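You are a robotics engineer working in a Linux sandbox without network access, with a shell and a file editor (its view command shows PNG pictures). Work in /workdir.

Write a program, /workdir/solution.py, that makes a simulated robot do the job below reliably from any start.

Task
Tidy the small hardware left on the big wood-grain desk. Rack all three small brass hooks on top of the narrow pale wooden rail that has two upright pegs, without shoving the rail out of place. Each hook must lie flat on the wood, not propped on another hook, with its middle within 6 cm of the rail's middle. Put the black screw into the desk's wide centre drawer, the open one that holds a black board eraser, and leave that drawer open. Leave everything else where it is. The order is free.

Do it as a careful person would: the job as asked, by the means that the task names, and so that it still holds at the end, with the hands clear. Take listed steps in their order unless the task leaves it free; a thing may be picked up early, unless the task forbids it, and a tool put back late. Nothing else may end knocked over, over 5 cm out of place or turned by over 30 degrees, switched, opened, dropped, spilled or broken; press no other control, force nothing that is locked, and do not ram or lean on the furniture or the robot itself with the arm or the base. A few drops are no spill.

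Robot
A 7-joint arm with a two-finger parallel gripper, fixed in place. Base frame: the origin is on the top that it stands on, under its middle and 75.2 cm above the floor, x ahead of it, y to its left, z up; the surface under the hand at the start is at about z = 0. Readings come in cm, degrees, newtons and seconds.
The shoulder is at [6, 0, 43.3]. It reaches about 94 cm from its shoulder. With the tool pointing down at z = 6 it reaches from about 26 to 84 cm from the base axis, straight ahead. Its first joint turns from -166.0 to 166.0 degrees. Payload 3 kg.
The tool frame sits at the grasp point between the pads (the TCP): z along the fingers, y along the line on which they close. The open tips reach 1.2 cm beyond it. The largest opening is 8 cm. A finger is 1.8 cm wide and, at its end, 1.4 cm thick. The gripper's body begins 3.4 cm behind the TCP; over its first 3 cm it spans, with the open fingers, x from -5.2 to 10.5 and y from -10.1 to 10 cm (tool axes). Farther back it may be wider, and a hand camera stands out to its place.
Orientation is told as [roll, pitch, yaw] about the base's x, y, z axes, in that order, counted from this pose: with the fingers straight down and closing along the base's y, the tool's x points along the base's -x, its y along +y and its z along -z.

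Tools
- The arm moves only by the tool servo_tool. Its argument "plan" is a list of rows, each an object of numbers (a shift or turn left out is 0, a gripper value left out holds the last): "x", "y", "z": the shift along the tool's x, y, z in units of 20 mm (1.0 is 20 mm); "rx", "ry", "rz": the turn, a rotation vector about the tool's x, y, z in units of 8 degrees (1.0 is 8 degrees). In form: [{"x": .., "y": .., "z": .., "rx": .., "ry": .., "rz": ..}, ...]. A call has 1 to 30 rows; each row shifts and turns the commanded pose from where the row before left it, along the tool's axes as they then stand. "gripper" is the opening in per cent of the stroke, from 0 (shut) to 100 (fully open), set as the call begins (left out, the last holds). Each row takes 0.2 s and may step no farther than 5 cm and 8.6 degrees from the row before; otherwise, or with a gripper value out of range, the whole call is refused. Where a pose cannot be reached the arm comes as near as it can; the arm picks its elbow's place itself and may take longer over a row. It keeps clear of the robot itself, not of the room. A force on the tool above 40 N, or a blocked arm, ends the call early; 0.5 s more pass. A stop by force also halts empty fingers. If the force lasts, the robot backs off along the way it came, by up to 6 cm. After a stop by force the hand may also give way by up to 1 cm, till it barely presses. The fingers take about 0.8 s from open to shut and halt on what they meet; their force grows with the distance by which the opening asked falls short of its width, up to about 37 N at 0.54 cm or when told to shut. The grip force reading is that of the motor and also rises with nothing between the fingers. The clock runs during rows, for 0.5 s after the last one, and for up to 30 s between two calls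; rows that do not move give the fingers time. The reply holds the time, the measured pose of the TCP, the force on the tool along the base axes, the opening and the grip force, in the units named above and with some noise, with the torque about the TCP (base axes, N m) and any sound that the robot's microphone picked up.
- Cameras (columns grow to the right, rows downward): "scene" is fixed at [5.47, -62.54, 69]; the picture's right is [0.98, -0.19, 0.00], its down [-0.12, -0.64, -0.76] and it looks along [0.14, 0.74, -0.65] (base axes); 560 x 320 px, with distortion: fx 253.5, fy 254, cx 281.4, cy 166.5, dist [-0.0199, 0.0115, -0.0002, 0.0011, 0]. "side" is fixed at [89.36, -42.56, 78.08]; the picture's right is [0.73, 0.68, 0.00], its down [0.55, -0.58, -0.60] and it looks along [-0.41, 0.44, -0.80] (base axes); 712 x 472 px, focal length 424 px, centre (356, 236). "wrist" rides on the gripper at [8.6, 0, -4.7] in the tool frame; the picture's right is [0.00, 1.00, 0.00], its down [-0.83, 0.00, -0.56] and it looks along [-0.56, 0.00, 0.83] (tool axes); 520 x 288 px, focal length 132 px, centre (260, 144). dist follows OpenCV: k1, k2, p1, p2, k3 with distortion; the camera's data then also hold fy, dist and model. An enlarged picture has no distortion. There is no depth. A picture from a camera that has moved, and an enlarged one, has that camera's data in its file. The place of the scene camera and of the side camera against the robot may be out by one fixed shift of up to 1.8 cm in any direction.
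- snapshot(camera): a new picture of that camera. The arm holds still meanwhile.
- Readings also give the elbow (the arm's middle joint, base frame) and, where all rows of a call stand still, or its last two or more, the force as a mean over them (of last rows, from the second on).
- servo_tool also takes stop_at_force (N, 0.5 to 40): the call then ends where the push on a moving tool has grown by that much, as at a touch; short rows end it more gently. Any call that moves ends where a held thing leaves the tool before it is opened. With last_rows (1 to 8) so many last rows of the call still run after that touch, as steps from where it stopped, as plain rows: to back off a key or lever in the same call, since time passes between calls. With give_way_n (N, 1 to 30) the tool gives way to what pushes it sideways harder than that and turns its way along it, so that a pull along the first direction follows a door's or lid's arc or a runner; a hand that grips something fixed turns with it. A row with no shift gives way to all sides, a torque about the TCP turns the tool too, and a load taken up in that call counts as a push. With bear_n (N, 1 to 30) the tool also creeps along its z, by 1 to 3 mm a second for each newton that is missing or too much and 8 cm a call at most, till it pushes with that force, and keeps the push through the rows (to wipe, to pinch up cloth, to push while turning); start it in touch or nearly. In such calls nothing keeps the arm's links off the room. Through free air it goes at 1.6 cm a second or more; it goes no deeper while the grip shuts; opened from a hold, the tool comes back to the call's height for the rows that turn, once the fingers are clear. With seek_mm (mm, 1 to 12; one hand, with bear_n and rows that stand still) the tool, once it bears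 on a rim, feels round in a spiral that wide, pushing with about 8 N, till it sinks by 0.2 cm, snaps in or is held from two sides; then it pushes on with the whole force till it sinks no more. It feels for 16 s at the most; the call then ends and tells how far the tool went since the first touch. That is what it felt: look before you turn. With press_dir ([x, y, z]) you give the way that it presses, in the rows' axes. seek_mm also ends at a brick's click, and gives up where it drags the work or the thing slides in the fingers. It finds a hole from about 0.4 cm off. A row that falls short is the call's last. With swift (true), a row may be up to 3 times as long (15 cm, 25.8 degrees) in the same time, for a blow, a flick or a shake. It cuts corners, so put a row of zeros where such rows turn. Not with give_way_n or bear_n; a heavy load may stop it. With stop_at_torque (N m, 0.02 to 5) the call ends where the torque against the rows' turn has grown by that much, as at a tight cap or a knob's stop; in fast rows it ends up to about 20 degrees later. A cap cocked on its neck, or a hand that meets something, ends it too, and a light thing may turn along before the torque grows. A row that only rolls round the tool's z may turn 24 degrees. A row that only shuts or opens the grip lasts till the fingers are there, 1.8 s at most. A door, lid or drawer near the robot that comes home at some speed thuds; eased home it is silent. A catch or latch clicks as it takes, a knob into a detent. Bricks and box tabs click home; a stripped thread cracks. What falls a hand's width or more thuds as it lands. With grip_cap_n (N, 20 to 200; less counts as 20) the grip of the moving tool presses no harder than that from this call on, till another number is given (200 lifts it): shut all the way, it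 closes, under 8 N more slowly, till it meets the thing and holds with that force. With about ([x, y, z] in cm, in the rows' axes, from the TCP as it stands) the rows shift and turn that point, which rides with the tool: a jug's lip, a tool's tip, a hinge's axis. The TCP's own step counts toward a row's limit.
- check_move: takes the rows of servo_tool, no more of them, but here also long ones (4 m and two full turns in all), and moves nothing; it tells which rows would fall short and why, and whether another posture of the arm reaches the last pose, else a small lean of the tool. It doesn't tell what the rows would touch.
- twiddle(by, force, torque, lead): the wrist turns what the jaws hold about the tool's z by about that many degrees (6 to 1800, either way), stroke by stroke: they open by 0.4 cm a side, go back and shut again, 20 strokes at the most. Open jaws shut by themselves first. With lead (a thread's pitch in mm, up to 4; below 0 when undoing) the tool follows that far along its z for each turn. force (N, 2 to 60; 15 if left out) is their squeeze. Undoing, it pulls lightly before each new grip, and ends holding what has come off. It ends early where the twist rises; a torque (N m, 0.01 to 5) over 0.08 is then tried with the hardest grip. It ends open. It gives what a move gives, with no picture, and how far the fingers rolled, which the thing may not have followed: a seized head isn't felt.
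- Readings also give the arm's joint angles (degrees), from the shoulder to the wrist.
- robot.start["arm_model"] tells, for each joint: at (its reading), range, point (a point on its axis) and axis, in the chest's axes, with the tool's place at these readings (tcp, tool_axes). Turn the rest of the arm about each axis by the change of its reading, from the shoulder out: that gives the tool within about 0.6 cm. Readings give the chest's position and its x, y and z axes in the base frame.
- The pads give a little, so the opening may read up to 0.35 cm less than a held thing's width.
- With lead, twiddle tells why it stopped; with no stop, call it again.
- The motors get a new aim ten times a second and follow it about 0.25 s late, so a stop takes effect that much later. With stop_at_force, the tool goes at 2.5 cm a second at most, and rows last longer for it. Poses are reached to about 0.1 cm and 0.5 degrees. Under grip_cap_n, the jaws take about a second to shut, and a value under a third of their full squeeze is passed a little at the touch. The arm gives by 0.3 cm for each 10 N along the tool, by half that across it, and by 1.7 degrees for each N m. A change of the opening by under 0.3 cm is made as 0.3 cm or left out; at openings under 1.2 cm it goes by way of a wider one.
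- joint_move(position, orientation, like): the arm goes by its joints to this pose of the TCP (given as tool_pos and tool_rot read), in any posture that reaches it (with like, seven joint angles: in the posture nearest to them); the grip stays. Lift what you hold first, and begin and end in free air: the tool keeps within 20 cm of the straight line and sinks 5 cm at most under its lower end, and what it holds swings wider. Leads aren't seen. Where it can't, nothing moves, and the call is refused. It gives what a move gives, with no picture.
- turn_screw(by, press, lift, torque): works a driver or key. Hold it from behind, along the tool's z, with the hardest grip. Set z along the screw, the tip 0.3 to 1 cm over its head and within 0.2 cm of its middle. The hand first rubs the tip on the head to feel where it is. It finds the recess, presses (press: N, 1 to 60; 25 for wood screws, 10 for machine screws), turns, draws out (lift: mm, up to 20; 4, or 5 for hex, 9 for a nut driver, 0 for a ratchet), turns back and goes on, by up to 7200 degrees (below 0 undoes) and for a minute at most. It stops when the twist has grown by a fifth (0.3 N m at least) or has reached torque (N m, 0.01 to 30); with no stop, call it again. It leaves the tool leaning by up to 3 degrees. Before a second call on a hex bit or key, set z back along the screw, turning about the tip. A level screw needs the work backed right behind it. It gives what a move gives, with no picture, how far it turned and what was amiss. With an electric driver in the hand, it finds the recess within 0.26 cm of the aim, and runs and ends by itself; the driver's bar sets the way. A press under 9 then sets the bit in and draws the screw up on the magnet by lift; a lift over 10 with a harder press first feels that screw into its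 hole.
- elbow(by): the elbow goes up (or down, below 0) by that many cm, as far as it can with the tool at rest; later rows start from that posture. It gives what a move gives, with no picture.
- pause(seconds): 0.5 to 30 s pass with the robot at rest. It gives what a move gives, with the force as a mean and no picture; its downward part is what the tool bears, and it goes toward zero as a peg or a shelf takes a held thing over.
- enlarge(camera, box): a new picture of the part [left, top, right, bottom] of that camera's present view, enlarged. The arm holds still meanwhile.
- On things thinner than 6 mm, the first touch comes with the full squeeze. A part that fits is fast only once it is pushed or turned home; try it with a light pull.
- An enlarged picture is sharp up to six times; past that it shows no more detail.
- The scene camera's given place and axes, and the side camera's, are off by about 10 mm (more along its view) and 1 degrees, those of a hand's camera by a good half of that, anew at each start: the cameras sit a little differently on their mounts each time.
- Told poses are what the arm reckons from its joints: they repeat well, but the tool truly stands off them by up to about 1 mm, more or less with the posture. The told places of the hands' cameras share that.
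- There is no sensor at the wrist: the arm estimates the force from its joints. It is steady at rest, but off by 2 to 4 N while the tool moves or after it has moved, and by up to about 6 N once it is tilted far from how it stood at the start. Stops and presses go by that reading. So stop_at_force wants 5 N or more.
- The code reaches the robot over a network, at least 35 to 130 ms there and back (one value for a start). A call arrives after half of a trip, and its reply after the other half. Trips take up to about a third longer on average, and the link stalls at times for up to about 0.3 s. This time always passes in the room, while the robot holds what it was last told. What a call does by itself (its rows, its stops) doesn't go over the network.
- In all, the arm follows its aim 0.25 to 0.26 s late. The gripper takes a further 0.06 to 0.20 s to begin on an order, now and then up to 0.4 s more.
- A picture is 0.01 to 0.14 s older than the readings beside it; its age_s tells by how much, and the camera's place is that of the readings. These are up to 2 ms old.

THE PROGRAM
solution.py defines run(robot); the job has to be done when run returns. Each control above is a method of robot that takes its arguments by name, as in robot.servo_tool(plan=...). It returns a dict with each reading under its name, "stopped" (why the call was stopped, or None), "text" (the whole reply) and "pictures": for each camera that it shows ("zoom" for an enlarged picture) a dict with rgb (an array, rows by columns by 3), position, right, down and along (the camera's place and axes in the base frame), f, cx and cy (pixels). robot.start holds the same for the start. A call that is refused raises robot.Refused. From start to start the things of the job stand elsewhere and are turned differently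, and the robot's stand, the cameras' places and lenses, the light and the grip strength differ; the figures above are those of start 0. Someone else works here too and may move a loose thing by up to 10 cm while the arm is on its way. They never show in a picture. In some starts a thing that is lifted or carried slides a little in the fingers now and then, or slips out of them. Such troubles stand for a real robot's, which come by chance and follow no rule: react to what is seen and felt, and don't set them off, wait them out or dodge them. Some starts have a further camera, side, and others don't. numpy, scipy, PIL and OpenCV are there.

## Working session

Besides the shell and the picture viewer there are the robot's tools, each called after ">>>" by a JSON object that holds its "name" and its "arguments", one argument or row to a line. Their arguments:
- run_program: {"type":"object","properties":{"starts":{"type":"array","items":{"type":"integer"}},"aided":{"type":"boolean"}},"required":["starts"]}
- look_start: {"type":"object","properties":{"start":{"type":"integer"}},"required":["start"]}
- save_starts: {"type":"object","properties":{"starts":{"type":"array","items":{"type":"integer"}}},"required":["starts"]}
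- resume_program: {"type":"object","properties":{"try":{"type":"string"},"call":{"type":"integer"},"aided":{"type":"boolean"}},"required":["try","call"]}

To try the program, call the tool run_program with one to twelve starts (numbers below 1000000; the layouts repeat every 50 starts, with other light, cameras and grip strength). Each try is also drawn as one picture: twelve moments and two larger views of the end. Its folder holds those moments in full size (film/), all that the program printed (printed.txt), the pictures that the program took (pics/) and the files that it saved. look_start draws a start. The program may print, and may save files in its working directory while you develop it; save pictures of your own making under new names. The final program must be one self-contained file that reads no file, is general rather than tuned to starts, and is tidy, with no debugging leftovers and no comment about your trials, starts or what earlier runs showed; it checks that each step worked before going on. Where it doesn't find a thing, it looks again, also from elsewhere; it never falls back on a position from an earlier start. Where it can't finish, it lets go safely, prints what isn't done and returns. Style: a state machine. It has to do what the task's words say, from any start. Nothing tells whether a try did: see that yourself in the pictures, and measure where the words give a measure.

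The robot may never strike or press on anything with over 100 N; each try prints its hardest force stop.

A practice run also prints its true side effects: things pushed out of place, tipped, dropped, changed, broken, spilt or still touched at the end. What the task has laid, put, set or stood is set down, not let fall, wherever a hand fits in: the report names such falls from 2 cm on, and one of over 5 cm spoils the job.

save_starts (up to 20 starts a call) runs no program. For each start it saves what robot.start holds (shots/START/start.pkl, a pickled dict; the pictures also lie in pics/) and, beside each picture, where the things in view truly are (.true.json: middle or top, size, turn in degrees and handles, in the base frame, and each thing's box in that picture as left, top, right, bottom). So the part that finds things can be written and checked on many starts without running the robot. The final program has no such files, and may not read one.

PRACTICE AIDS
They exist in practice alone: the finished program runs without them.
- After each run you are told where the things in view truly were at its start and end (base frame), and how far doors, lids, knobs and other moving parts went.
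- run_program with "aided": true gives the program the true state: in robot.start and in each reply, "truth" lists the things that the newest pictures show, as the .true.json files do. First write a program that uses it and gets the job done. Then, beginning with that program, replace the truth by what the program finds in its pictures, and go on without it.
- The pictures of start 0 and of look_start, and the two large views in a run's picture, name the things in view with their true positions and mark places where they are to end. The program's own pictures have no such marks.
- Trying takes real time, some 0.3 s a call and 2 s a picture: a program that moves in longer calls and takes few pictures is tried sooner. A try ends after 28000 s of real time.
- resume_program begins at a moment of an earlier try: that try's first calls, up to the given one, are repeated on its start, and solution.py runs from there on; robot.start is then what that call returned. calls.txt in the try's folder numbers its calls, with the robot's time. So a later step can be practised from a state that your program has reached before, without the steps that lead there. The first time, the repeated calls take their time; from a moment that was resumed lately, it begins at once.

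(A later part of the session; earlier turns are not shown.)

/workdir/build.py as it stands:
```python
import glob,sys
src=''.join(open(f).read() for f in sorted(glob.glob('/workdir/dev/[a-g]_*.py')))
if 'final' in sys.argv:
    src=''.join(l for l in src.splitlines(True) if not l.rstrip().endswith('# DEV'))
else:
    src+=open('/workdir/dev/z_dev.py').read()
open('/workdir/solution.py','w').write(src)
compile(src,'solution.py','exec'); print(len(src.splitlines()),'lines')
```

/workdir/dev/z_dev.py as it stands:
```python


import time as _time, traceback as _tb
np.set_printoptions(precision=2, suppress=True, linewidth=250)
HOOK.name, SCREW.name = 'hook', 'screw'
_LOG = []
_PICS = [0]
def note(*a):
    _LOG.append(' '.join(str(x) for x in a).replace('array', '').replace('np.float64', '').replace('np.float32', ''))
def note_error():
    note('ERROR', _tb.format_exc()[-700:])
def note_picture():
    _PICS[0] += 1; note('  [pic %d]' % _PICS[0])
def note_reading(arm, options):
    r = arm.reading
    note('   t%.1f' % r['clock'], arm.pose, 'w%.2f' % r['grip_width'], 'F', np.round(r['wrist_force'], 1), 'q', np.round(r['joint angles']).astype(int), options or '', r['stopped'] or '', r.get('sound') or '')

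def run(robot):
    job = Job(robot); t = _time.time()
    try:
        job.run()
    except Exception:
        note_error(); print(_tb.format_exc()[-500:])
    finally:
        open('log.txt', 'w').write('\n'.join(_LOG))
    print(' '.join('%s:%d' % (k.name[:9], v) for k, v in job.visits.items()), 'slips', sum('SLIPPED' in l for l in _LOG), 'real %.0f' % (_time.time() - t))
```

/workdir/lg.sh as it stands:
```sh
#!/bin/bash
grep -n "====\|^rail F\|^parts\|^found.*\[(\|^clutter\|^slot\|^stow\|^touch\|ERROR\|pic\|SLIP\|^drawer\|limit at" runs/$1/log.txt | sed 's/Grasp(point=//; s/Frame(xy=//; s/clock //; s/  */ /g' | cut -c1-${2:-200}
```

>>> {"name": "resume_program", "arguments": {
  "try": "016_start75",
  "call": 50
}}

```text
start 75: the program ran to its end; ended at 368 s after 159 calls; force stops 0; side effects: none; picture: runs/019_start75/film.png
truly, at the start (base frame, cm): cup hook middle [85.2, -1.1, 0.2], turned 42.0 degrees; dowel rail middle [65.4, -18.1, 1.5], turned -113.0 degrees; cup hook middle [69.8, -0.8, 0.2], turned -129.0 degrees; cup hook middle [44.1, 0.1, 0.2], turned -38.0 degrees; cabinet screw middle [45.8, 10.0, 0.5], turned -115.0 degrees; center drawer top [50.0, 20.0, -8.7], turned 180.0 degrees; right rail dowel middle [62.3, -25.5, 3.6], slid to 0.0 (shut 0.0, open 1.2); left rail dowel middle [68.5, -10.7, 3.6], slid to 0.0 (shut 0.0, open 1.2)
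truly, at the end (base frame, cm): cup hook middle [65.2, -18.5, 3.2], turned 157.0 degrees; dowel rail middle [65.4, -18.1, 1.5], turned -113.0 degrees; cup hook middle [64.1, -21.5, 3.2], turned 157.0 degrees; cup hook middle [66.5, -15.5, 3.2], turned 157.0 degrees; cabinet screw middle [50.4, 30.2, -8.4], turned 89.0 degrees; center drawer top [50.0, 20.0, -8.7], turned 180.0 degrees; left rail dowel middle [68.5, -10.7, 3.6], slid to 0.0 (shut 0.0, open 1.2); right rail dowel middle [62.3, -25.5, 3.6], slid to 0.0 (shut 0.0, open 1.2); AAA battery middle [88.6, -7.0, 0.5], turned 180.0 degrees
truly, parts that move: right rail dowel slides from 0 (shut) to 12 (open) mm: 0 at the start, 0 to 0 on the way, 0 at the end; left rail dowel slides from 0 (shut) to 12 (open) mm: 0 at the start, 0 to 0 on the way, 0 at the end; center drawer slides from 0 (shut) to 300 (open) mm: 240 at the start, 240 to 240 on the way, 240 at the end; left top drawer slides from 0 (shut) to 380 (open) mm: 78 at the start, 78 to 78 on the way, 78 at the end; left middle drawer slides from 0 (shut) to 380 (open) mm: 170 at the start, 170 to 170 on the way, 170 at the end
Done: three hooks on the rail, the screw in the drawer.
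FIND_DRAW:1 SURVEY:2 CHOOSE:7 LOCATE:4 PICK:4 RACK:3 CHECK_RAI:4 CHECK_DRA:2 STOW:1 slips 0 real 591
```

```bash
cd /workdir; python build.py
```

```text
1690 lines
```

>>> {"name": "run_program", "arguments": {
  "starts": [108,130,137,125,73,62,77,74,67,54,53,78]
}}

```text
start 108: the program ran to its end; ended at 253 s after 158 calls; force stops 0; side effects: none; picture: runs/020_start108/film.png
truly, at the start (base frame, cm): cup hook middle [59.3, 66.7, 0.2], turned -158.0 degrees; dowel rail middle [60.3, 32.0, 1.5], turned 123.0 degrees; cup hook middle [50.5, 46.7, 0.2], turned -52.0 degrees; cup hook middle [32.6, 46.7, 0.2], turned 30.0 degrees; cabinet screw middle [46.1, 16.0, 0.5], turned -132.0 degrees; center drawer top [21.2, 49.5, -8.7], turned -135.0 degrees; right rail dowel middle [55.9, 38.7, 3.6], slid to 0.0 (shut 0.0, open 1.2); left rail dowel middle [64.7, 25.4, 3.6], slid to 0.0 (shut 0.0, open 1.2); center drawer middle [22.8, 47.8, -8.2], slid to 24.0 (shut 0.0, open 30.0); AAA battery middle [66.2, 56.4, 0.5], turned -135.0 degrees; board eraser middle [29.7, 60.8, -7.2], turned -127.0 degrees
truly, at the end (base frame, cm): cup hook middle [58.6, 35.3, 3.2], turned 33.0 degrees; dowel rail middle [60.3, 32.0, 1.5], turned 123.0 degrees; cup hook middle [62.3, 29.3, 3.2], turned 33.0 degrees; cup hook middle [60.4, 32.3, 3.2], turned 33.0 degrees; cabinet screw middle [15.6, 56.1, -8.2], turned -46.0 degrees; center drawer top [21.2, 49.5, -8.7], turned -135.0 degrees; board eraser middle [29.7, 60.8, -7.2], turned -127.0 degrees; center drawer middle [22.8, 47.8, -8.2], slid to 24.0 (shut 0.0, open 30.0)
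truly, parts that move: right rail dowel slides from 0 (shut) to 12 (open) mm: 0 at the start, 0 to 0 on the way, 0 at the end; left rail dowel slides from 0 (shut) to 12 (open) mm: 0 at the start, 0 to 0 on the way, 0 at the end; center drawer slides from 0 (shut) to 300 (open) mm: 240 at the start, 240 to 240 on the way, 240 at the end; left top drawer slides from 0 (shut) to 380 (open) mm: 78 at the start, 78 to 78 on the way, 78 at the end; left middle drawer slides from 0 (shut) to 380 (open) mm: 170 at the start, 170 to 170 on the way, 170 at the end
Done: three hooks on the rail, the screw in the drawer.
FIND_DRAW:1 SURVEY:1 CHOOSE:7 LOCATE:5 PICK:4 STOW:1 CHECK_DRA:2 CHECK_RAI:4 RACK:3 PULL:1 slips 0 real 543

start 130: the program ran to its end; ended at 234 s after 147 calls; force stops 0; side effects: none; picture: runs/020_start130/film.png
truly, at the start (base frame, cm): cup hook middle [90.9, -11.6, 0.2], turned 166.0 degrees; dowel rail middle [67.2, -11.6, 1.5], turned -41.0 degrees; cup hook middle [63.8, 4.4, 0.2], turned -58.0 degrees; cup hook middle [49.9, 0.7, 0.2], turned -78.0 degrees; cabinet screw middle [48.7, -18.2, 0.5], turned 41.0 degrees; center drawer top [50.0, 25.0, -8.7], turned 180.0 degrees; left rail dowel middle [61.2, -6.4, 3.6], slid to 0.0 (shut 0.0, open 1.2); center drawer middle [50.0, 22.7, -8.2], slid to 24.0 (shut 0.0, open 30.0); board eraser middle [64.0, 27.0, -7.2], turned -172.0 degrees; right rail dowel middle [73.2, -16.9, 3.6], slid to 0.0 (shut 0.0, open 1.2)
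truly, at the end (base frame, cm): cup hook middle [64.9, -9.3, 3.2], turned 49.0 degrees; dowel rail middle [67.1, -11.6, 1.5], turned -41.0 degrees; cup hook middle [69.9, -13.9, 3.2], turned -131.0 degrees; cup hook middle [67.5, -11.7, 3.2], turned -131.0 degrees; cabinet screw middle [50.5, 33.5, -8.2], turned 91.0 degrees; center drawer top [50.0, 25.0, -8.7], turned 180.0 degrees; board eraser middle [64.0, 27.0, -7.2], turned -172.0 degrees; center drawer middle [50.0, 22.7, -8.2], slid to 24.0 (shut 0.0, open 30.0)
truly, parts that move: left rail dowel slides from 0 (shut) to 12 (open) mm: 0 at the start, 0 to 0 on the way, 0 at the end; center drawer slides from 0 (shut) to 300 (open) mm: 240 at the start, 240 to 240 on the way, 240 at the end; right rail dowel slides from 0 (shut) to 12 (open) mm: 0 at the start, 0 to 0 on the way, 0 at the end; left top drawer slides from 0 (shut) to 380 (open) mm: 78 at the start, 78 to 78 on the way, 78 at the end; left middle drawer slides from 0 (shut) to 380 (open) mm: 170 at the start, 170 to 170 on the way, 170 at the end
Done: three hooks on the rail, the screw in the drawer.
FIND_DRAW:1 SURVEY:1 CHOOSE:7 LOCATE:5 PICK:4 STOW:1 CHECK_DRA:2 CHECK_RAI:4 RACK:3 PULL:1 slips 0 real 544

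start 137: the program ran to its end; ended at 240 s after 148 calls; force stops 0; side effects: none; picture: runs/020_start137/film.png
truly, at the start (base frame, cm): cup hook middle [63.0, 59.7, 0.2], turned -20.0 degrees; dowel rail middle [44.1, 40.7, 1.5], turned -135.0 degrees; cup hook middle [37.8, 54.2, 0.2], turned -45.0 degrees; cup hook middle [28.0, 27.6, 0.2], turned 24.0 degrees; cabinet screw middle [35.3, 48.6, 0.5], turned -83.0 degrees; center drawer top [28.3, 56.6, -8.7], turned -135.0 degrees; right rail dowel middle [38.5, 35.1, 3.6], slid to 0.0 (shut 0.0, open 1.2); center drawer middle [29.9, 54.9, -8.2], slid to 24.0 (shut 0.0, open 30.0)
truly, at the end (base frame, cm): cup hook middle [44.2, 40.6, 3.2], turned -45.0 degrees; dowel rail middle [44.1, 40.7, 1.5], turned -135.0 degrees; cup hook middle [41.6, 38.3, 3.2], turned -45.0 degrees; cup hook middle [46.8, 43.1, 3.2], turned -45.0 degrees; cabinet screw middle [22.7, 62.7, -8.2], turned -45.0 degrees; center drawer top [28.3, 56.6, -8.7], turned -135.0 degrees; board eraser middle [36.8, 67.9, -7.2], turned -127.0 degrees; center drawer middle [29.9, 54.9, -8.2], slid to 24.0 (shut 0.0, open 30.0); left rail dowel middle [49.8, 46.4, 3.6], slid to 0.0 (shut 0.0, open 1.2); right rail dowel middle [38.5, 35.1, 3.6], slid to 0.0 (shut 0.0, open 1.2); AAA battery middle [55.4, 60.5, 0.5], turned -135.0 degrees
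truly, parts that move: right rail dowel slides from 0 (shut) to 12 (open) mm: 0 at the start, 0 to 0 on the way, 0 at the end; center drawer slides from 0 (shut) to 300 (open) mm: 240 at the start, 240 to 240 on the way, 240 at the end; left rail dowel slides from 0 (shut) to 12 (open) mm: 0 at the start, 0 to 0 on the way, 0 at the end; right top drawer slides from 0 (shut) to 380 (open) mm: 98 at the start, 98 to 98 on the way, 98 at the end; right middle drawer slides from 0 (shut) to 380 (open) mm: 165 at the start, 165 to 165 on the way, 165 at the end; left top drawer slides from 0 (shut) to 380 (open) mm: 78 at the start, 78 to 78 on the way, 78 at the end; left middle drawer slides from 0 (shut) to 380 (open) mm: 170 at the start, 170 to 170 on the way, 170 at the end
Done: three hooks on the rail, the screw in the drawer.
FIND_DRAW:1 SURVEY:1 CHOOSE:7 LOCATE:5 PICK:4 STOW:1 CHECK_DRA:2 CHECK_RAI:4 RACK:3 PULL:1 slips 0 real 555

start 125: the program ran to its end; ended at 227 s after 135 calls; force stops 0; side effects: none; picture: runs/020_start125/film.png
truly, at the start (base frame, cm): cup hook middle [85.2, -1.1, 0.2], turned 42.0 degrees; dowel rail middle [65.4, -18.1, 1.5], turned -113.0 degrees; cup hook middle [69.8, -0.8, 0.2], turned -129.0 degrees; cup hook middle [44.1, 0.1, 0.2], turned -38.0 degrees; cabinet screw middle [45.8, 10.0, 0.5], turned -115.0 degrees; center drawer top [50.0, 20.0, -8.7], turned 180.0 degrees; left rail dowel middle [68.5, -10.7, 3.6], slid to 0.0 (shut 0.0, open 1.2); right rail dowel middle [62.3, -25.5, 3.6], slid to 0.0 (shut 0.0, open 1.2); center drawer middle [50.0, 17.7, -8.2], slid to 24.0 (shut 0.0, open 30.0); board eraser middle [64.0, 22.0, -7.2], turned -172.0 degrees
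truly, at the end (base frame, cm): cup hook middle [64.0, -21.0, 3.2], turned 157.0 degrees; dowel rail middle [65.4, -18.1, 1.5], turned -113.0 degrees; cup hook middle [65.2, -18.0, 3.2], turned 157.0 degrees; cup hook middle [66.5, -14.7, 3.2], turned 157.0 degrees; cabinet screw middle [50.8, 28.4, -8.2], turned -90.0 degrees; center drawer top [50.0, 20.0, -8.7], turned 180.0 degrees; board eraser middle [64.0, 22.0, -7.2], turned -172.0 degrees; center drawer middle [50.0, 17.7, -8.2], slid to 24.0 (shut 0.0, open 30.0)
truly, parts that move: left rail dowel slides from 0 (shut) to 12 (open) mm: 0 at the start, 0 to 0 on the way, 0 at the end; right rail dowel slides from 0 (shut) to 12 (open) mm: 0 at the start, 0 to 0 on the way, 0 at the end; center drawer slides from 0 (shut) to 300 (open) mm: 240 at the start, 240 to 240 on the way, 240 at the end; left top drawer slides from 0 (shut) to 380 (open) mm: 78 at the start, 78 to 78 on the way, 78 at the end; left middle drawer slides from 0 (shut) to 380 (open) mm: 170 at the start, 170 to 170 on the way, 170 at the end
Done: three hooks on the rail, the screw in the drawer.
FIND_DRAW:1 SURVEY:1 CHOOSE:7 LOCATE:4 PICK:4 STOW:1 CHECK_DRA:2 CHECK_RAI:4 RACK:3 slips 0 real 481

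start 73: the program ran to its end; ended at 232 s after 139 calls; force stops 1, the hardest at 40 N; side effects: none; picture: runs/020_start73/film.png
truly, at the start (base frame, cm): cup hook middle [37.6, 33.6, 0.2], turned 115.0 degrees; dowel rail middle [6.4, 38.9, 1.5], turned 180.0 degrees; cup hook middle [32.9, 43.7, 0.2], turned -92.0 degrees; cup hook middle [32.8, 60.8, 0.2], turned -83.0 degrees; cabinet screw middle [21.3, 81.3, 0.5], turned 166.0 degrees; center drawer top [45.0, 40.0, -8.7], turned 90.0 degrees; left rail dowel middle [14.4, 38.9, 3.6], slid to 0.0 (shut 0.0, open 1.2); right rail dowel middle [-1.6, 38.9, 3.6], slid to 0.0 (shut 0.0, open 1.2); AAA battery middle [26.2, 18.0, 0.5], turned 90.0 degrees; center drawer middle [42.7, 40.0, -8.2], slid to 24.0 (shut 0.0, open 30.0); board eraser middle [47.0, 26.0, -7.2], turned 98.0 degrees
truly, at the end (base frame, cm): cup hook middle [9.6, 38.9, 3.2], turned -90.0 degrees; dowel rail middle [6.1, 38.9, 1.5], turned 180.0 degrees; cup hook middle [6.3, 38.9, 3.2], turned -91.0 degrees; cup hook middle [2.7, 38.9, 3.2], turned -91.0 degrees; cabinet screw middle [49.1, 39.6, -8.2], turned -70.0 degrees; center drawer top [45.0, 40.0, -8.7], turned 90.0 degrees; center drawer middle [42.7, 40.0, -8.2], slid to 24.0 (shut 0.0, open 30.0); board eraser middle [47.0, 26.0, -7.2], turned 98.0 degrees
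truly, parts that move: left rail dowel slides from 0 (shut) to 12 (open) mm: 0 at the start, 0 to 0 on the way, 0 at the end; right rail dowel slides from 0 (shut) to 12 (open) mm: 0 at the start, 0 to 0 on the way, 0 at the end; center drawer slides from 0 (shut) to 300 (open) mm: 240 at the start, 240 to 240 on the way, 240 at the end; right top drawer slides from 0 (shut) to 380 (open) mm: 98 at the start, 98 to 98 on the way, 98 at the end
Done: three hooks on the rail, the screw in the drawer.
FIND_DRAW:1 SURVEY:1 CHOOSE:7 LOCATE:4 PICK:4 STOW:1 CHECK_DRA:2 CHECK_RAI:4 RACK:3 slips 0 real 503

start 62: the program ran to its end; ended at 230 s after 139 calls; force stops 0; side effects: none; picture: runs/020_start62/film.png
truly, at the start (base frame, cm): cup hook middle [45.8, 13.1, 0.2], turned -27.0 degrees; dowel rail middle [24.7, 34.8, 1.5], turned 94.0 degrees; cup hook middle [39.3, 28.9, 0.2], turned -48.0 degrees; cup hook middle [17.4, 52.5, 0.2], turned 97.0 degrees; cabinet screw middle [24.5, 58.6, 0.5], turned -40.0 degrees; center drawer top [60.0, 55.0, -8.7], turned 90.0 degrees; right rail dowel middle [24.1, 42.8, 3.6], slid to 0.0 (shut 0.0, open 1.2); left rail dowel middle [25.3, 26.8, 3.6], slid to 0.0 (shut 0.0, open 1.2)
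truly, at the end (base frame, cm): cup hook middle [25.0, 31.3, 3.2], turned 5.0 degrees; dowel rail middle [24.7, 34.8, 1.5], turned 94.0 degrees; cup hook middle [24.6, 34.8, 3.2], turned 4.0 degrees; cup hook middle [24.6, 37.9, 3.2], turned 4.0 degrees; cabinet screw middle [68.3, 33.4, -8.2], turned -179.0 degrees; center drawer top [60.0, 55.0, -8.7], turned 90.0 degrees; center drawer middle [57.7, 55.0, -8.2], slid to 24.0 (shut 0.0, open 30.0); board eraser middle [62.0, 41.0, -7.2], turned 98.0 degrees; right rail dowel middle [24.1, 42.8, 3.6], slid to 0.0 (shut 0.0, open 1.2)
truly, parts that move: right rail dowel slides from 0 (shut) to 12 (open) mm: 0 at the start, 0 to 0 on the way, 0 at the end; left rail dowel slides from 0 (shut) to 12 (open) mm: 0 at the start, 0 to 0 on the way, 0 at the end; center drawer slides from 0 (shut) to 300 (open) mm: 240 at the start, 240 to 240 on the way, 240 at the end; left top drawer slides from 0 (shut) to 380 (open) mm: 78 at the start, 78 to 78 on the way, 78 at the end; left middle drawer slides from 0 (shut) to 380 (open) mm: 170 at the start, 170 to 170 on the way, 170 at the end
Done: three hooks on the rail, the screw in the drawer.
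FIND_DRAW:1 SURVEY:1 CHOOSE:7 LOCATE:4 PICK:4 STOW:1 CHECK_DRA:2 CHECK_RAI:4 RACK:3 slips 0 real 475

start 77: the program ran to its end; ended at 237 s after 150 calls; force stops 1, the hardest at 40 N; side effects: none; picture: runs/020_start77/film.png
truly, at the start (base frame, cm): cup hook middle [44.0, 47.3, 0.2], turned 42.0 degrees; dowel rail middle [74.7, 23.3, 1.5], turned -32.0 degrees; cup hook middle [47.7, 28.7, 0.2], turned -130.0 degrees; cup hook middle [37.6, 13.1, 0.2], turned -54.0 degrees; cabinet screw middle [24.6, -10.3, 0.5], turned -175.0 degrees; center drawer top [21.2, 49.5, -8.7], turned -135.0 degrees; center drawer middle [22.8, 47.8, -8.2], slid to 24.0 (shut 0.0, open 30.0); board eraser middle [29.7, 60.8, -7.2], turned -127.0 degrees
truly, at the end (base frame, cm): cup hook middle [78.1, 21.1, 3.2], turned 58.0 degrees; dowel rail middle [74.8, 23.3, 1.5], turned -32.0 degrees; cup hook middle [71.9, 25.0, 3.2], turned -122.0 degrees; cup hook middle [75.1, 23.1, 3.2], turned -122.0 degrees; cabinet screw middle [18.6, 52.5, -8.2], turned -44.0 degrees; center drawer top [21.2, 49.5, -8.7], turned -135.0 degrees; board eraser middle [29.7, 60.8, -7.2], turned -127.0 degrees; center drawer middle [22.8, 47.8, -8.2], slid to 24.0 (shut 0.0, open 30.0)
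truly, parts that move: center drawer slides from 0 (shut) to 300 (open) mm: 240 at the start, 240 to 240 on the way, 240 at the end; right rail dowel slides from 0 (shut) to 12 (open) mm: 0 at the start, 0 to 0 on the way, 0 at the end; left rail dowel slides from 0 (shut) to 12 (open) mm: 0 at the start, 0 to 0 on the way, 0 at the end; right top drawer slides from 0 (shut) to 380 (open) mm: 98 at the start, 98 to 98 on the way, 98 at the end; left top drawer slides from 0 (shut) to 380 (open) mm: 78 at the start, 78 to 78 on the way, 78 at the end
Done: three hooks on the rail, the screw in the drawer.
FIND_DRAW:1 SURVEY:1 CHOOSE:7 LOCATE:4 PICK:4 STOW:1 CHECK_DRA:2 CHECK_RAI:4 RACK:3 slips 0 real 501

start 74: the program ran to its end; ended at 227 s after 138 calls; force stops 0; side effects: none; picture: runs/020_start74/film.png
truly, at the start (base frame, cm): cup hook middle [62.8, 13.8, 0.2], turned -141.0 degrees; dowel rail middle [53.8, -17.1, 1.5], turned 68.0 degrees; cup hook middle [48.6, 0.6, 0.2], turned -165.0 degrees; cup hook middle [31.8, -11.5, 0.2], turned -64.0 degrees; cabinet screw middle [22.7, -15.8, 0.5], turned 99.0 degrees; center drawer top [60.0, 25.0, -8.7], turned -180.0 degrees; center drawer middle [60.0, 22.7, -8.2], slid to 24.0 (shut 0.0, open 30.0)
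truly, at the end (base frame, cm): cup hook middle [52.4, -20.3, 3.2], turned 158.0 degrees; dowel rail middle [53.8, -17.0, 1.5], turned 68.0 degrees; cup hook middle [55.1, -13.8, 3.2], turned 158.0 degrees; cup hook middle [53.7, -17.1, 3.2], turned 158.0 degrees; cabinet screw middle [60.6, 31.7, -8.2], turned -90.0 degrees; center drawer top [60.0, 25.0, -8.7], turned -180.0 degrees; board eraser middle [74.0, 27.0, -7.2], turned -172.0 degrees; center drawer middle [60.0, 22.7, -8.2], slid to 24.0 (shut 0.0, open 30.0)
truly, parts that move: center drawer slides from 0 (shut) to 300 (open) mm: 240 at the start, 240 to 240 on the way, 240 at the end; right rail dowel slides from 0 (shut) to 12 (open) mm: 0 at the start, 0 to 0 on the way, 0 at the end; left rail dowel slides from 0 (shut) to 12 (open) mm: 0 at the start, 0 to 0 on the way, 0 at the end; right top drawer slides from 0 (shut) to 380 (open) mm: 98 at the start, 98 to 98 on the way, 98 at the end; right middle drawer slides from 0 (shut) to 380 (open) mm: 165 at the start, 165 to 165 on the way, 165 at the end
Done: three hooks on the rail, the screw in the drawer.
FIND_DRAW:1 SURVEY:1 CHOOSE:7 LOCATE:4 PICK:4 STOW:1 CHECK_DRA:2 CHECK_RAI:4 RACK:3 slips 0 real 495

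start 67: the program ran to its end; ended at 278 s after 165 calls; force stops 0; side effects: none; picture: runs/020_start67/film.png
truly, at the start (base frame, cm): cup hook middle [78.4, -0.1, 0.2], turned 98.0 degrees; dowel rail middle [58.4, -5.2, 1.5], turned -103.0 degrees; cup hook middle [42.8, -8.5, 0.2], turned -3.0 degrees; cup hook middle [26.5, 12.7, 0.2], turned -44.0 degrees; cabinet screw middle [25.7, 5.8, 0.5], turned 28.0 degrees; center drawer top [55.0, 20.0, -8.7], turned 180.0 degrees; left rail dowel middle [60.1, 2.6, 3.6], slid to 0.0 (shut 0.0, open 1.2); right rail dowel middle [56.6, -13.0, 3.6], slid to 0.0 (shut 0.0, open 1.2); AAA battery middle [77.0, 5.8, 0.5], turned 180.0 degrees; center drawer middle [55.0, 17.6, -8.2], slid to 24.0 (shut 0.0, open 30.0); board eraser middle [69.0, 22.0, -7.2], turned -172.0 degrees
truly, at the end (base frame, cm): cup hook middle [58.5, -5.0, 3.2], turned -12.0 degrees; dowel rail middle [58.4, -5.0, 1.5], turned -103.0 degrees; cup hook middle [57.7, -8.5, 3.2], turned -13.0 degrees; cup hook middle [59.3, -1.5, 3.2], turned -13.0 degrees; cabinet screw middle [55.5, 24.9, -8.2], turned 89.0 degrees; center drawer top [55.0, 20.0, -8.7], turned 180.0 degrees; board eraser middle [69.0, 22.0, -7.2], turned -172.0 degrees; center drawer middle [55.0, 17.6, -8.2], slid to 24.0 (shut 0.0, open 30.0); left rail dowel middle [60.2, 2.8, 3.6], slid to 0.0 (shut 0.0, open 1.2); AAA battery middle [77.0, 5.8, 0.5], turned 180.0 degrees
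truly, parts that move: left rail dowel slides from 0 (shut) to 12 (open) mm: 0 at the start, 0 to 0 on the way, 0 at the end; right rail dowel slides from 0 (shut) to 12 (open) mm: 0 at the start, 0 to 0 on the way, 0 at the end; center drawer slides from 0 (shut) to 300 (open) mm: 240 at the start, 240 to 240 on the way, 240 at the end; right top drawer slides from 0 (shut) to 380 (open) mm: 98 at the start, 98 to 98 on the way, 98 at the end; left top drawer slides from 0 (shut) to 380 (open) mm: 78 at the start, 78 to 78 on the way, 78 at the end; left middle drawer slides from 0 (shut) to 380 (open) mm: 170 at the start, 170 to 170 on the way, 170 at the end; right middle drawer slides from 0 (shut) to 380 (open) mm: 165 at the start, 165 to 165 on the way, 165 at the end
Done: three hooks on the rail, the screw in the drawer.
FIND_DRAW:1 SURVEY:1 CHOOSE:9 LOCATE:5 PICK:5 STOW:2 SEARCH:1 CHECK_RAI:5 CHECK_DRA:2 RACK:3 slips 1 real 618

start 54: the program ran to its end; ended at 222 s after 133 calls; force stops 0; side effects: none; picture: runs/020_start54/film.png
truly, at the start (base frame, cm): dowel rail middle [60.0, 37.9, 1.5], turned -101.0 degrees; cup hook middle [52.0, 50.2, 0.2], turned -79.0 degrees; cup hook middle [41.8, 39.1, 0.2], turned -84.0 degrees; cabinet screw middle [16.3, 29.6, 0.5], turned 102.0 degrees; center drawer top [24.7, 53.0, -8.7], turned -135.0 degrees; center drawer middle [26.4, 51.4, -8.2], slid to 24.0 (shut 0.0, open 30.0)
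truly, at the end (base frame, cm): dowel rail middle [60.0, 38.1, 1.5], turned -101.0 degrees; cup hook middle [59.3, 34.4, 3.2], turned 169.0 degrees; cup hook middle [60.7, 40.8, 3.2], turned 170.0 degrees; cabinet screw middle [19.1, 59.7, -8.2], turned 135.0 degrees; center drawer top [24.7, 53.0, -8.7], turned -135.0 degrees; board eraser middle [33.2, 64.3, -7.2], turned -127.0 degrees; center drawer middle [26.4, 51.4, -8.2], slid to 24.0 (shut 0.0, open 30.0)
truly, parts that move: center drawer slides from 0 (shut) to 300 (open) mm: 240 at the start, 240 to 240 on the way, 240 at the end; left rail dowel slides from 0 (shut) to 12 (open) mm: 0 at the start, 0 to 0 on the way, 0 at the end; right rail dowel slides from 0 (shut) to 12 (open) mm: 0 at the start, 0 to 0 on the way, 0 at the end; right top drawer slides from 0 (shut) to 380 (open) mm: 98 at the start, 98 to 98 on the way, 98 at the end; right middle drawer slides from 0 (shut) to 380 (open) mm: 165 at the start, 165 to 165 on the way, 165 at the end; left top drawer slides from 0 (shut) to 380 (open) mm: 78 at the start, 78 to 78 on the way, 78 at the end
Done: three hooks on the rail, the screw in the drawer.
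FIND_DRAW:1 SURVEY:1 CHOOSE:7 LOCATE:4 PICK:4 STOW:1 CHECK_DRA:2 CHECK_RAI:4 RACK:3 slips 0 real 514

start 53: the program ran to its end; ended at 240 s after 140 calls; force stops 0; side effects: none; picture: runs/020_start53/film.png
truly, at the start (base frame, cm): cup hook middle [63.4, 54.0, 0.2], turned -96.0 degrees; dowel rail middle [55.4, 30.6, 1.5], turned 101.0 degrees; cup hook middle [54.9, 52.0, 0.2], turned 69.0 degrees; cup hook middle [32.7, 44.1, 0.2], turned -112.0 degrees; cabinet screw middle [51.3, 15.6, 0.5], turned -159.0 degrees; center drawer top [21.2, 49.5, -8.7], turned -135.0 degrees; left rail dowel middle [56.9, 22.7, 3.6], slid to 0.0 (shut 0.0, open 1.2); right rail dowel middle [53.9, 38.4, 3.6], slid to 0.0 (shut 0.0, open 1.2)
truly, at the end (base frame, cm): cup hook middle [55.5, 30.6, 3.2], turned 10.0 degrees; dowel rail middle [55.4, 30.6, 1.5], turned 101.0 degrees; cup hook middle [56.2, 27.1, 3.2], turned 11.0 degrees; cup hook middle [54.8, 34.0, 3.2], turned 11.0 degrees; cabinet screw middle [15.6, 55.9, -8.2], turned -46.0 degrees; center drawer top [21.2, 49.5, -8.7], turned -135.0 degrees; board eraser middle [29.7, 60.8, -7.2], turned -127.0 degrees; center drawer middle [22.8, 47.9, -8.2], slid to 24.0 (shut 0.0, open 30.0)
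truly, parts that move: left rail dowel slides from 0 (shut) to 12 (open) mm: 0 at the start, 0 to 0 on the way, 0 at the end; right rail dowel slides from 0 (shut) to 12 (open) mm: 0 at the start, 0 to 0 on the way, 0 at the end; center drawer slides from 0 (shut) to 300 (open) mm: 240 at the start, 240 to 240 on the way, 240 at the end; left top drawer slides from 0 (shut) to 380 (open) mm: 78 at the start, 78 to 78 on the way, 78 at the end; left middle drawer slides from 0 (shut) to 380 (open) mm: 170 at the start, 170 to 170 on the way, 170 at the end
Done: three hooks on the rail, the screw in the drawer.
FIND_DRAW:1 SURVEY:1 CHOOSE:7 LOCATE:4 PICK:4 STOW:1 CHECK_DRA:2 CHECK_RAI:4 RACK:3 slips 0 real 513

start 78: the program ran to its end; ended at 240 s after 138 calls; force stops 0; side effects: none; picture: runs/020_start78/film.png
truly, at the start (base frame, cm): cup hook middle [75.4, -4.2, 0.2], turned 118.0 degrees; dowel rail middle [56.6, -0.1, 1.5], turned 2.0 degrees; cup hook middle [56.1, 11.3, 0.2], turned 149.0 degrees; cup hook middle [28.9, 23.3, 0.2], turned -168.0 degrees; cabinet screw middle [43.1, -8.7, 0.5], turned -69.0 degrees; center drawer top [70.0, 35.0, -8.7], turned 180.0 degrees; left rail dowel middle [48.6, -0.4, 3.6], slid to 0.0 (shut 0.0, open 1.2); right rail dowel middle [64.6, 0.1, 3.6], slid to 0.0 (shut 0.0, open 1.2)
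truly, at the end (base frame, cm): cup hook middle [53.5, -0.2, 3.2], turned -88.0 degrees; dowel rail middle [56.8, -0.1, 1.5], turned 2.0 degrees; cup hook middle [56.7, 0.0, 3.2], turned -88.0 degrees; cup hook middle [60.1, 0.0, 3.2], turned -89.0 degrees; cabinet screw middle [63.8, 40.6, -8.2], turned 110.0 degrees; center drawer top [70.0, 35.0, -8.7], turned 180.0 degrees; center drawer middle [70.0, 32.6, -8.2], slid to 24.0 (shut 0.0, open 30.0); board eraser middle [84.0, 37.0, -7.2], turned -172.0 degrees; AAA battery middle [79.5, 8.0, 0.5], turned 180.0 degrees
truly, parts that move: left rail dowel slides from 0 (shut) to 12 (open) mm: 0 at the start, 0 to 0 on the way, 0 at the end; right rail dowel slides from 0 (shut) to 12 (open) mm: 0 at the start, 0 to 0 on the way, 0 at the end; center drawer slides from 0 (shut) to 300 (open) mm: 240 at the start, 240 to 240 on the way, 240 at the end; right top drawer slides from 0 (shut) to 380 (open) mm: 98 at the start, 98 to 98 on the way, 98 at the end; right middle drawer slides from 0 (shut) to 380 (open) mm: 165 at the start, 165 to 165 on the way, 165 at the end
Done: three hooks on the rail, the screw in the drawer.
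FIND_DRAW:1 SURVEY:1 CHOOSE:7 LOCATE:4 PICK:4 STOW:1 CHECK_DRA:2 CHECK_RAI:4 RACK:3 slips 0 real 504
```

```bash
cd /workdir; for s in 73 77; do grep -n -B7 -A4 "above 40\|40 N" runs/020_start$s/log.txt | cut -c1-260 | head -16; echo; done; grep -h "on rail" runs/020_start54/log.txt | tail -1; grep -h "way down" runs/020_*/log.txt | tr '\n' ' '; for s in 108 130 137; do ./lg.sh 020_start$s | grep -B4 -A9 "== PULL" | grep -v "pic\|touch" | cut -c1-170; done; grep -B6 SLIPPED runs/020_start67/log.txt | cut -c1-150
```

```text
191-clutter 0 hold (Grasp(point=(-1.3, 0), closing=90, width=0.35, cost=0.0, skew=0.0), 180, 0, (2.1500000000000004), ([ 33.  ,  45.03,   1.25, 448.44,   0.  ,   0.  ]))
192-==== PICK clock 148
193-go [ 33.    45.03   8.83 448.44   0.     0.  ]
194-   t150.9 [33.16 45.02  8.78 88.4  -0.09  0.2 ] w2.16 F [-1.5 -0.9  0.1] q [ 57  36   1 128  -2  16 -28] {'gripper': (26.875000000000004)}  
195-   t154.3 [32.98 45.09  1.85 88.4   0.09 -0.3 ] w2.16 F [-1.2  1.6 -0.3] q [ 58  47   0 123  -3  11 -27] {'stop_at_force': 10}  
196-go [ 33.    45.03   1.85 448.44   0.     0.  ]
197-   t155.2 [33.01 44.99  1.89 88.9  -0.1   0.2 ] w2.16 F [-0.2 -0.1 -0.4] q [ 58  47   1 123  -3  10 -28]   
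198:   t158.3 [33.   45.    1.23 88.4   0.01  0.2 ] w2.16 F [-0.2  0.2  1.2] q [ 58  48   1 122  -3  10 -27] {'stop_at_force': 5} stopped in row 13: the force on the tool passed its limit at 40 N (the readings are from after the stop); the commanded pose is no
199-touch True [ 0.   -0.03 -0.02] early 0.00
200-   t159.5 [32.99 45.    1.23 88.4   0.01  0.2 ] w0.24 F [ 0.2  0.5 -0.3] q [ 58  48   1 122  -3  10 -27] {'gripper': 0}  
201-   t160.6 [33.   45.    1.23 88.4   0.01  0.2 ] w0.24 F [ 0.3  0.6 -0.4] q [ 58  48   1 122  -3  10 -27]   
202-go [33.   45.    8.05 88.4   0.01  0.2 ]

96-clutter 0 hold (Grasp(point=(0, 0), closing=90, width=0.85, cost=0.0, skew=0), 180, -30, (2.4000000000000004), ([ 24.82, -10.46,   1.53, 364.82, -29.89,  -2.52]))
97-==== PICK clock 82
98-go [ 25.51 -10.85   9.09 364.82 -29.89  -2.52]
99-   t84.1 [ 25.5  -10.87   9.04   5.2  -29.88  -2.72] w2.41 F [ 1.4 -1.1  1.4] q [-30  20   3 163 -37  28   5] {'gripper': (30.000000000000004)}  
100-   t87.5 [ 24.86 -10.49   2.07   4.6  -29.9   -2.41] w2.41 F [-0.6  0.   1.3] q [-24  37  -4 156 -46  18  14] {'stop_at_force': 10}  
101-go [ 24.82 -10.46   2.13 364.82 -29.89  -2.52]
102-   t88.5 [ 24.85 -10.46   2.19   4.6  -29.9   -2.41] w2.41 F [-0.4  0.3  0.4] q [-24  37  -4 156 -45  18  14]   
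103:   t91.7 [ 24.84 -10.37   1.55   5.1  -29.88  -2.67] w2.41 F [ 0.  -1.   0.8] q [-23  38  -5 155 -46  18  15] {'stop_at_force': 5} stopped in row 14: the force on the tool passed its limit at 40 N (the readings are from after the stop); the commanded pose 
104-touch True [0.02 0.09 0.02] early 0.00
105-   t92.8 [ 24.84 -10.38   1.55   5.1  -29.88  -2.67] w0.79 F [ 0.1 -1.1  1. ] q [-23  38  -5 155 -46  18  15] {'gripper': 0}  
106-   t94.0 [ 24.84 -10.37   1.55   5.1  -29.88  -2.67] w0.79 F [ 0.1 -1.   0.9] q [-23  38  -5 155 -46  18  15]   
107-go [ 25.72 -10.85   9.28   5.1  -29.88  -2.67]

on rail [(([-3.65, -0.1 ]), 90, True), (([ 2.81, -0.24]), 90, True), (([-0.36, -0.11]), 90, True)]
way down 2 way down 2 way down 2 way down 2 way down 2 way down 2 way down 2 way down 2 way down 2 way down 2 way down 2 way down 2 way down 2 243:==== LOCATE 181
250:found 0.0 [('hook', ([59.33, 66.91]), 202, 1, 1.0)]
253:clutter 0 hold (((1.1598076211353316), (0.14999999999999997)), closing=120, width=1.9599999999999997, cost=10.1, skew=0.0), 0, -35, (3.896397627755756), ([ 58.31, 66.
257:==== PULL 189
271:==== LOCATE 206
276:found 0.0 [('hook', ([57.49, 64.46]), 201, 1, 1.0)]
279:clutter 0 hold ((-1.3, 0), closing=90, width=0.35, cost=0.0, skew=0.0), 0, -35, (2.1500000000000004), ([ 58.71, 64.93, 1.54, 200.87, 32.7 , 12.47]))
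283:found 0.0 [('hook', ([57.46, 64.44]), 201, 1, 1.0)]
286:clutter 0 hold ((-1.3, 0), closing=90, width=0.35, cost=0.0, skew=0.0), 0, -35, (2.1500000000000004), ([ 58.67, 64.9 , 1.54, 200.84, 32.71, 12.45]))
287:==== PICK 210
234:==== LOCATE 170
241:found 0.0 [('hook', ([ 91.05, -11.58]), 166, 1, 1.0)]
244:clutter 0 hold (((1.4500000000000002), (0.0)), closing=90, width=1.8849999999999998, cost=11.850000000000001, skew=0.0), 0, -35, (3.91), ([ 89.64, -11.23, 1.54, 166.3
248:==== PULL 177
262:==== LOCATE 194
267:found 0.0 [('hook', ([ 88.57, -11.21]), 163, 1, 1.0)]
270:clutter 0 hold ((-1.3, 0), closing=90, width=0.35, cost=0.0, skew=0.0), 0, -40, (2.1500000000000004), ([ 89.81, -11.59, 1.54, 162.92, 38.24, -11.75]))
271:==== PICK 195
283:==== RACK 209
235:==== LOCATE 173
242:found 0.0 [('hook', ([62.89, 59.66]), 340, 1, 1.0)]
245:clutter 6 hold (((0.9), (0.0)), closing=130, width=2.05, cost=8.0, skew=0.0), 180, -30, (4.045302422488974), ([ 63.73, 59.35, 1.53, 559.88, 28.21, 10.2 ]))
249:==== PULL 182
263:==== LOCATE 200
268:found 0.0 [('hook', ([60.74, 57.33]), 341, 1, 1.0)]
271:clutter 0 hold ((-1.3, 0), closing=90, width=0.35, cost=0.0, skew=0.0), 180, -15, (2.1500000000000004), ([ 59.51, 57.76, 1.44, 520.6 , 14.15, -4.98]))
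272:==== PICK 203
284:==== RACK 217
   t94.1 [ 55.75  11.19   8.76 -89.7   -0.1    0.1 ] w0.83 F [-0.6 -0.9 -1. ] q [ 63  49 -43 125  68  34  58]   
  [pic 16]
eraser Block(frame=Frame(xy=([68.64, 22.04]), yaw=7.697345733642578), half=([6.25, 2.75]), top=-5.7, bottom=-99.0)
way down 2
go [ 55.75  22.32  -3.65 270.1    0.    -0.  ]
   t96.0 [ 55.78  22.35  -3.65 -90.2   -0.1    0.2 ] w0.00 F [0.1 0.  0.3] q [ 63  68 -32 106  74  31  68]  stopped in row 6: the held thing left the 
SLIPPED [ 55.78  22.35  -3.65 -90.2   -0.1    0.2 ]
```

```bash
cd /workdir; for s in 73 78 67; do grep -h "^rail Frame\|^slot\|^==== RACK" runs/020_start$s/log.txt | cut -c1-90 | sed 's/Frame(xy=//'; echo; done | head -50; grep -A12 "^slot" runs/020_start73/log.txt | head -14 | cut -c1-150
```

```text
rail ([ 6.42, 38.98]), yaw=(179.9573343847818))
rail ([ 6.42, 38.97]), yaw=(179.94858477739592))
==== RACK clock 127
rail ([ 6.39, 38.98]), yaw=(179.94924884087663))
slot (([3.53, 0.  ]), (90.0), 0, ([  2.86,  40.29,   4.25, 449.95,   0.  ,   0.  ]))
rail ([ 6.42, 38.99]), yaw=(179.96115936144002))
==== RACK clock 162
rail ([ 6.4 , 38.97]), yaw=(179.9031014410499))
slot (([0., 0.]), (90.0), 0, ([  6.4 ,  40.27,   4.25, 449.9 ,   0.  ,   0.  ]))
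rail ([ 6.19, 38.98]), yaw=(179.9624374692639))
==== RACK clock 198
rail ([ 6.14, 38.99]), yaw=(179.96946021409804))
slot (([-3.53,  0.  ]), (90.0), 0, ([  9.67,  40.29,   4.25, 269.97,  -0.  ,  -0.  ]))
rail ([ 6.18, 39.  ]), yaw=(179.97003108944443))

rail ([56.68, -0.14]), yaw=(1.5968049027835527))
rail ([56.65, -0.13]), yaw=(1.5972997546527714))
==== RACK clock 132
rail ([56.62, -0.06]), yaw=(1.595648412988499))
slot (([0., 0.]), (-90.0), 0, ([ 56.58,   1.24,   4.25, 451.6 ,  -0.  ,   0.  ]))
rail ([56.67, -0.1 ]), yaw=(1.559705213568666))
==== RACK clock 170
rail ([56.64, -0.12]), yaw=(1.5111251377098838))
slot (([-3.24, -0.  ]), (-90.0), 0, ([ 53.37,   1.09,   4.25, 271.51,   0.  ,  -0.  ]))
rail ([56.83, -0.07]), yaw=(1.512846088428864))
==== RACK clock 209
rail ([56.8 , -0.08]), yaw=(1.5434252952469087))
slot (([3.24, 0.  ]), (-90.0), 0, ([ 60.  ,   1.3 ,   4.25, 451.54,  -0.  ,   0.  ]))
rail ([56.85, -0.13]), yaw=(1.5454365872433078))

rail ([58.46, -5.17]), yaw=(77.46432059926111))
rail ([58.41, -5.19]), yaw=(77.45824399683457))
rail ([58.43, -5.14]), yaw=(77.44777992428925))
rail ([58.42, -5.17]), yaw=(77.37804380097967))
==== RACK clock 171
rail ([58.44, -5.14]), yaw=(77.3779846809131))
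slot (([-3.53, -0.  ]), (-90.0), 0, ([ 56.4 ,  -8.31,   4.25, 347.38,   0.  ,  -0.  ]))
rail ([58.46, -5.18]), yaw=(77.37325552679104))
==== RACK clock 205
rail ([58.46, -5.14]), yaw=(77.37762329237057))
slot (([0., 0.]), (-90.0), 0, ([ 57.19,  -4.86,   4.25, 347.38,   0.  ,  -0.  ]))
rail ([58.44, -4.95]), yaw=(77.29539089855972))
==== RACK clock 245
rail ([58.45, -4.98]), yaw=(77.33936814376418))
slot (([ 3.53, -0.  ]), (-90.0), 5, ([ 57.96,  -1.25,   4.32, 527.34,  -4.88,   1.1 ]))
rail ([58.51, -4.95]), yaw=(77.34130332035468))

slot (([3.53, 0.  ]), (90.0), 0, ([  2.86,  40.29,   4.25, 449.95,   0.  ,   0.  ]))
go [  2.86  40.29   8.05 449.95   0.     0.  ]
   t131.4 [ 2.81 40.3   8.02 89.9  -0.1   0.1 ] w0.24 F [-0.1  1.2  1. ] q [ 94  29   0 150  -1   1   6]   
   t133.2 [ 2.91 40.25  4.82 89.9  -0.1   0.  ] w0.24 F [-0.2  0.2  0.1] q [ 94  35   0 147  -1  -3   6] {'stop_at_force': 10}  
go [  2.86  40.29   4.85 449.95   0.     0.  ]
   t134.2 [ 2.87 40.33  4.93 89.9  -0.1   0.1 ] w0.24 F [-0.3 -0.2  0.3] q [ 94  35   0 147  -1  -2   6]   
   t137.7 [ 2.92 40.27  4.23 89.9  -0.1   0.  ] w0.24 F [-1.1 -0.3  0.1] q [ 94  37   0 147  -1  -3   6] {'stop_at_force': 5} stopped in row 15: the f
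touch True [ 0.06 -0.02 -0.02] early 0.00
   t138.7 [ 2.92 40.27  4.23 89.9  -0.1   0.  ] w1.36 F [-1.  -0.3 -0.2] q [ 94  37   0 147  -1  -3   6] {'gripper': 16.25}  
go [ 2.92 40.27  8.05 89.9  -0.1   0.  ]
   t140.0 [ 2.87 40.22  8.04 90.4   0.   -0.2 ] w1.36 F [ 0.7 -0.9 -0.6] q [ 94  29   0 150  -2   2   5]   
   t141.4 [ 2.87 40.22  8.03 90.4   0.   -0.2 ] w8.00 F [ 0.7 -0.9 -0.5] q [ 94  29   0 150  -2   2   5] {'gripper': 100.0}  
==== CHECK_RAIL clock 141
--
```

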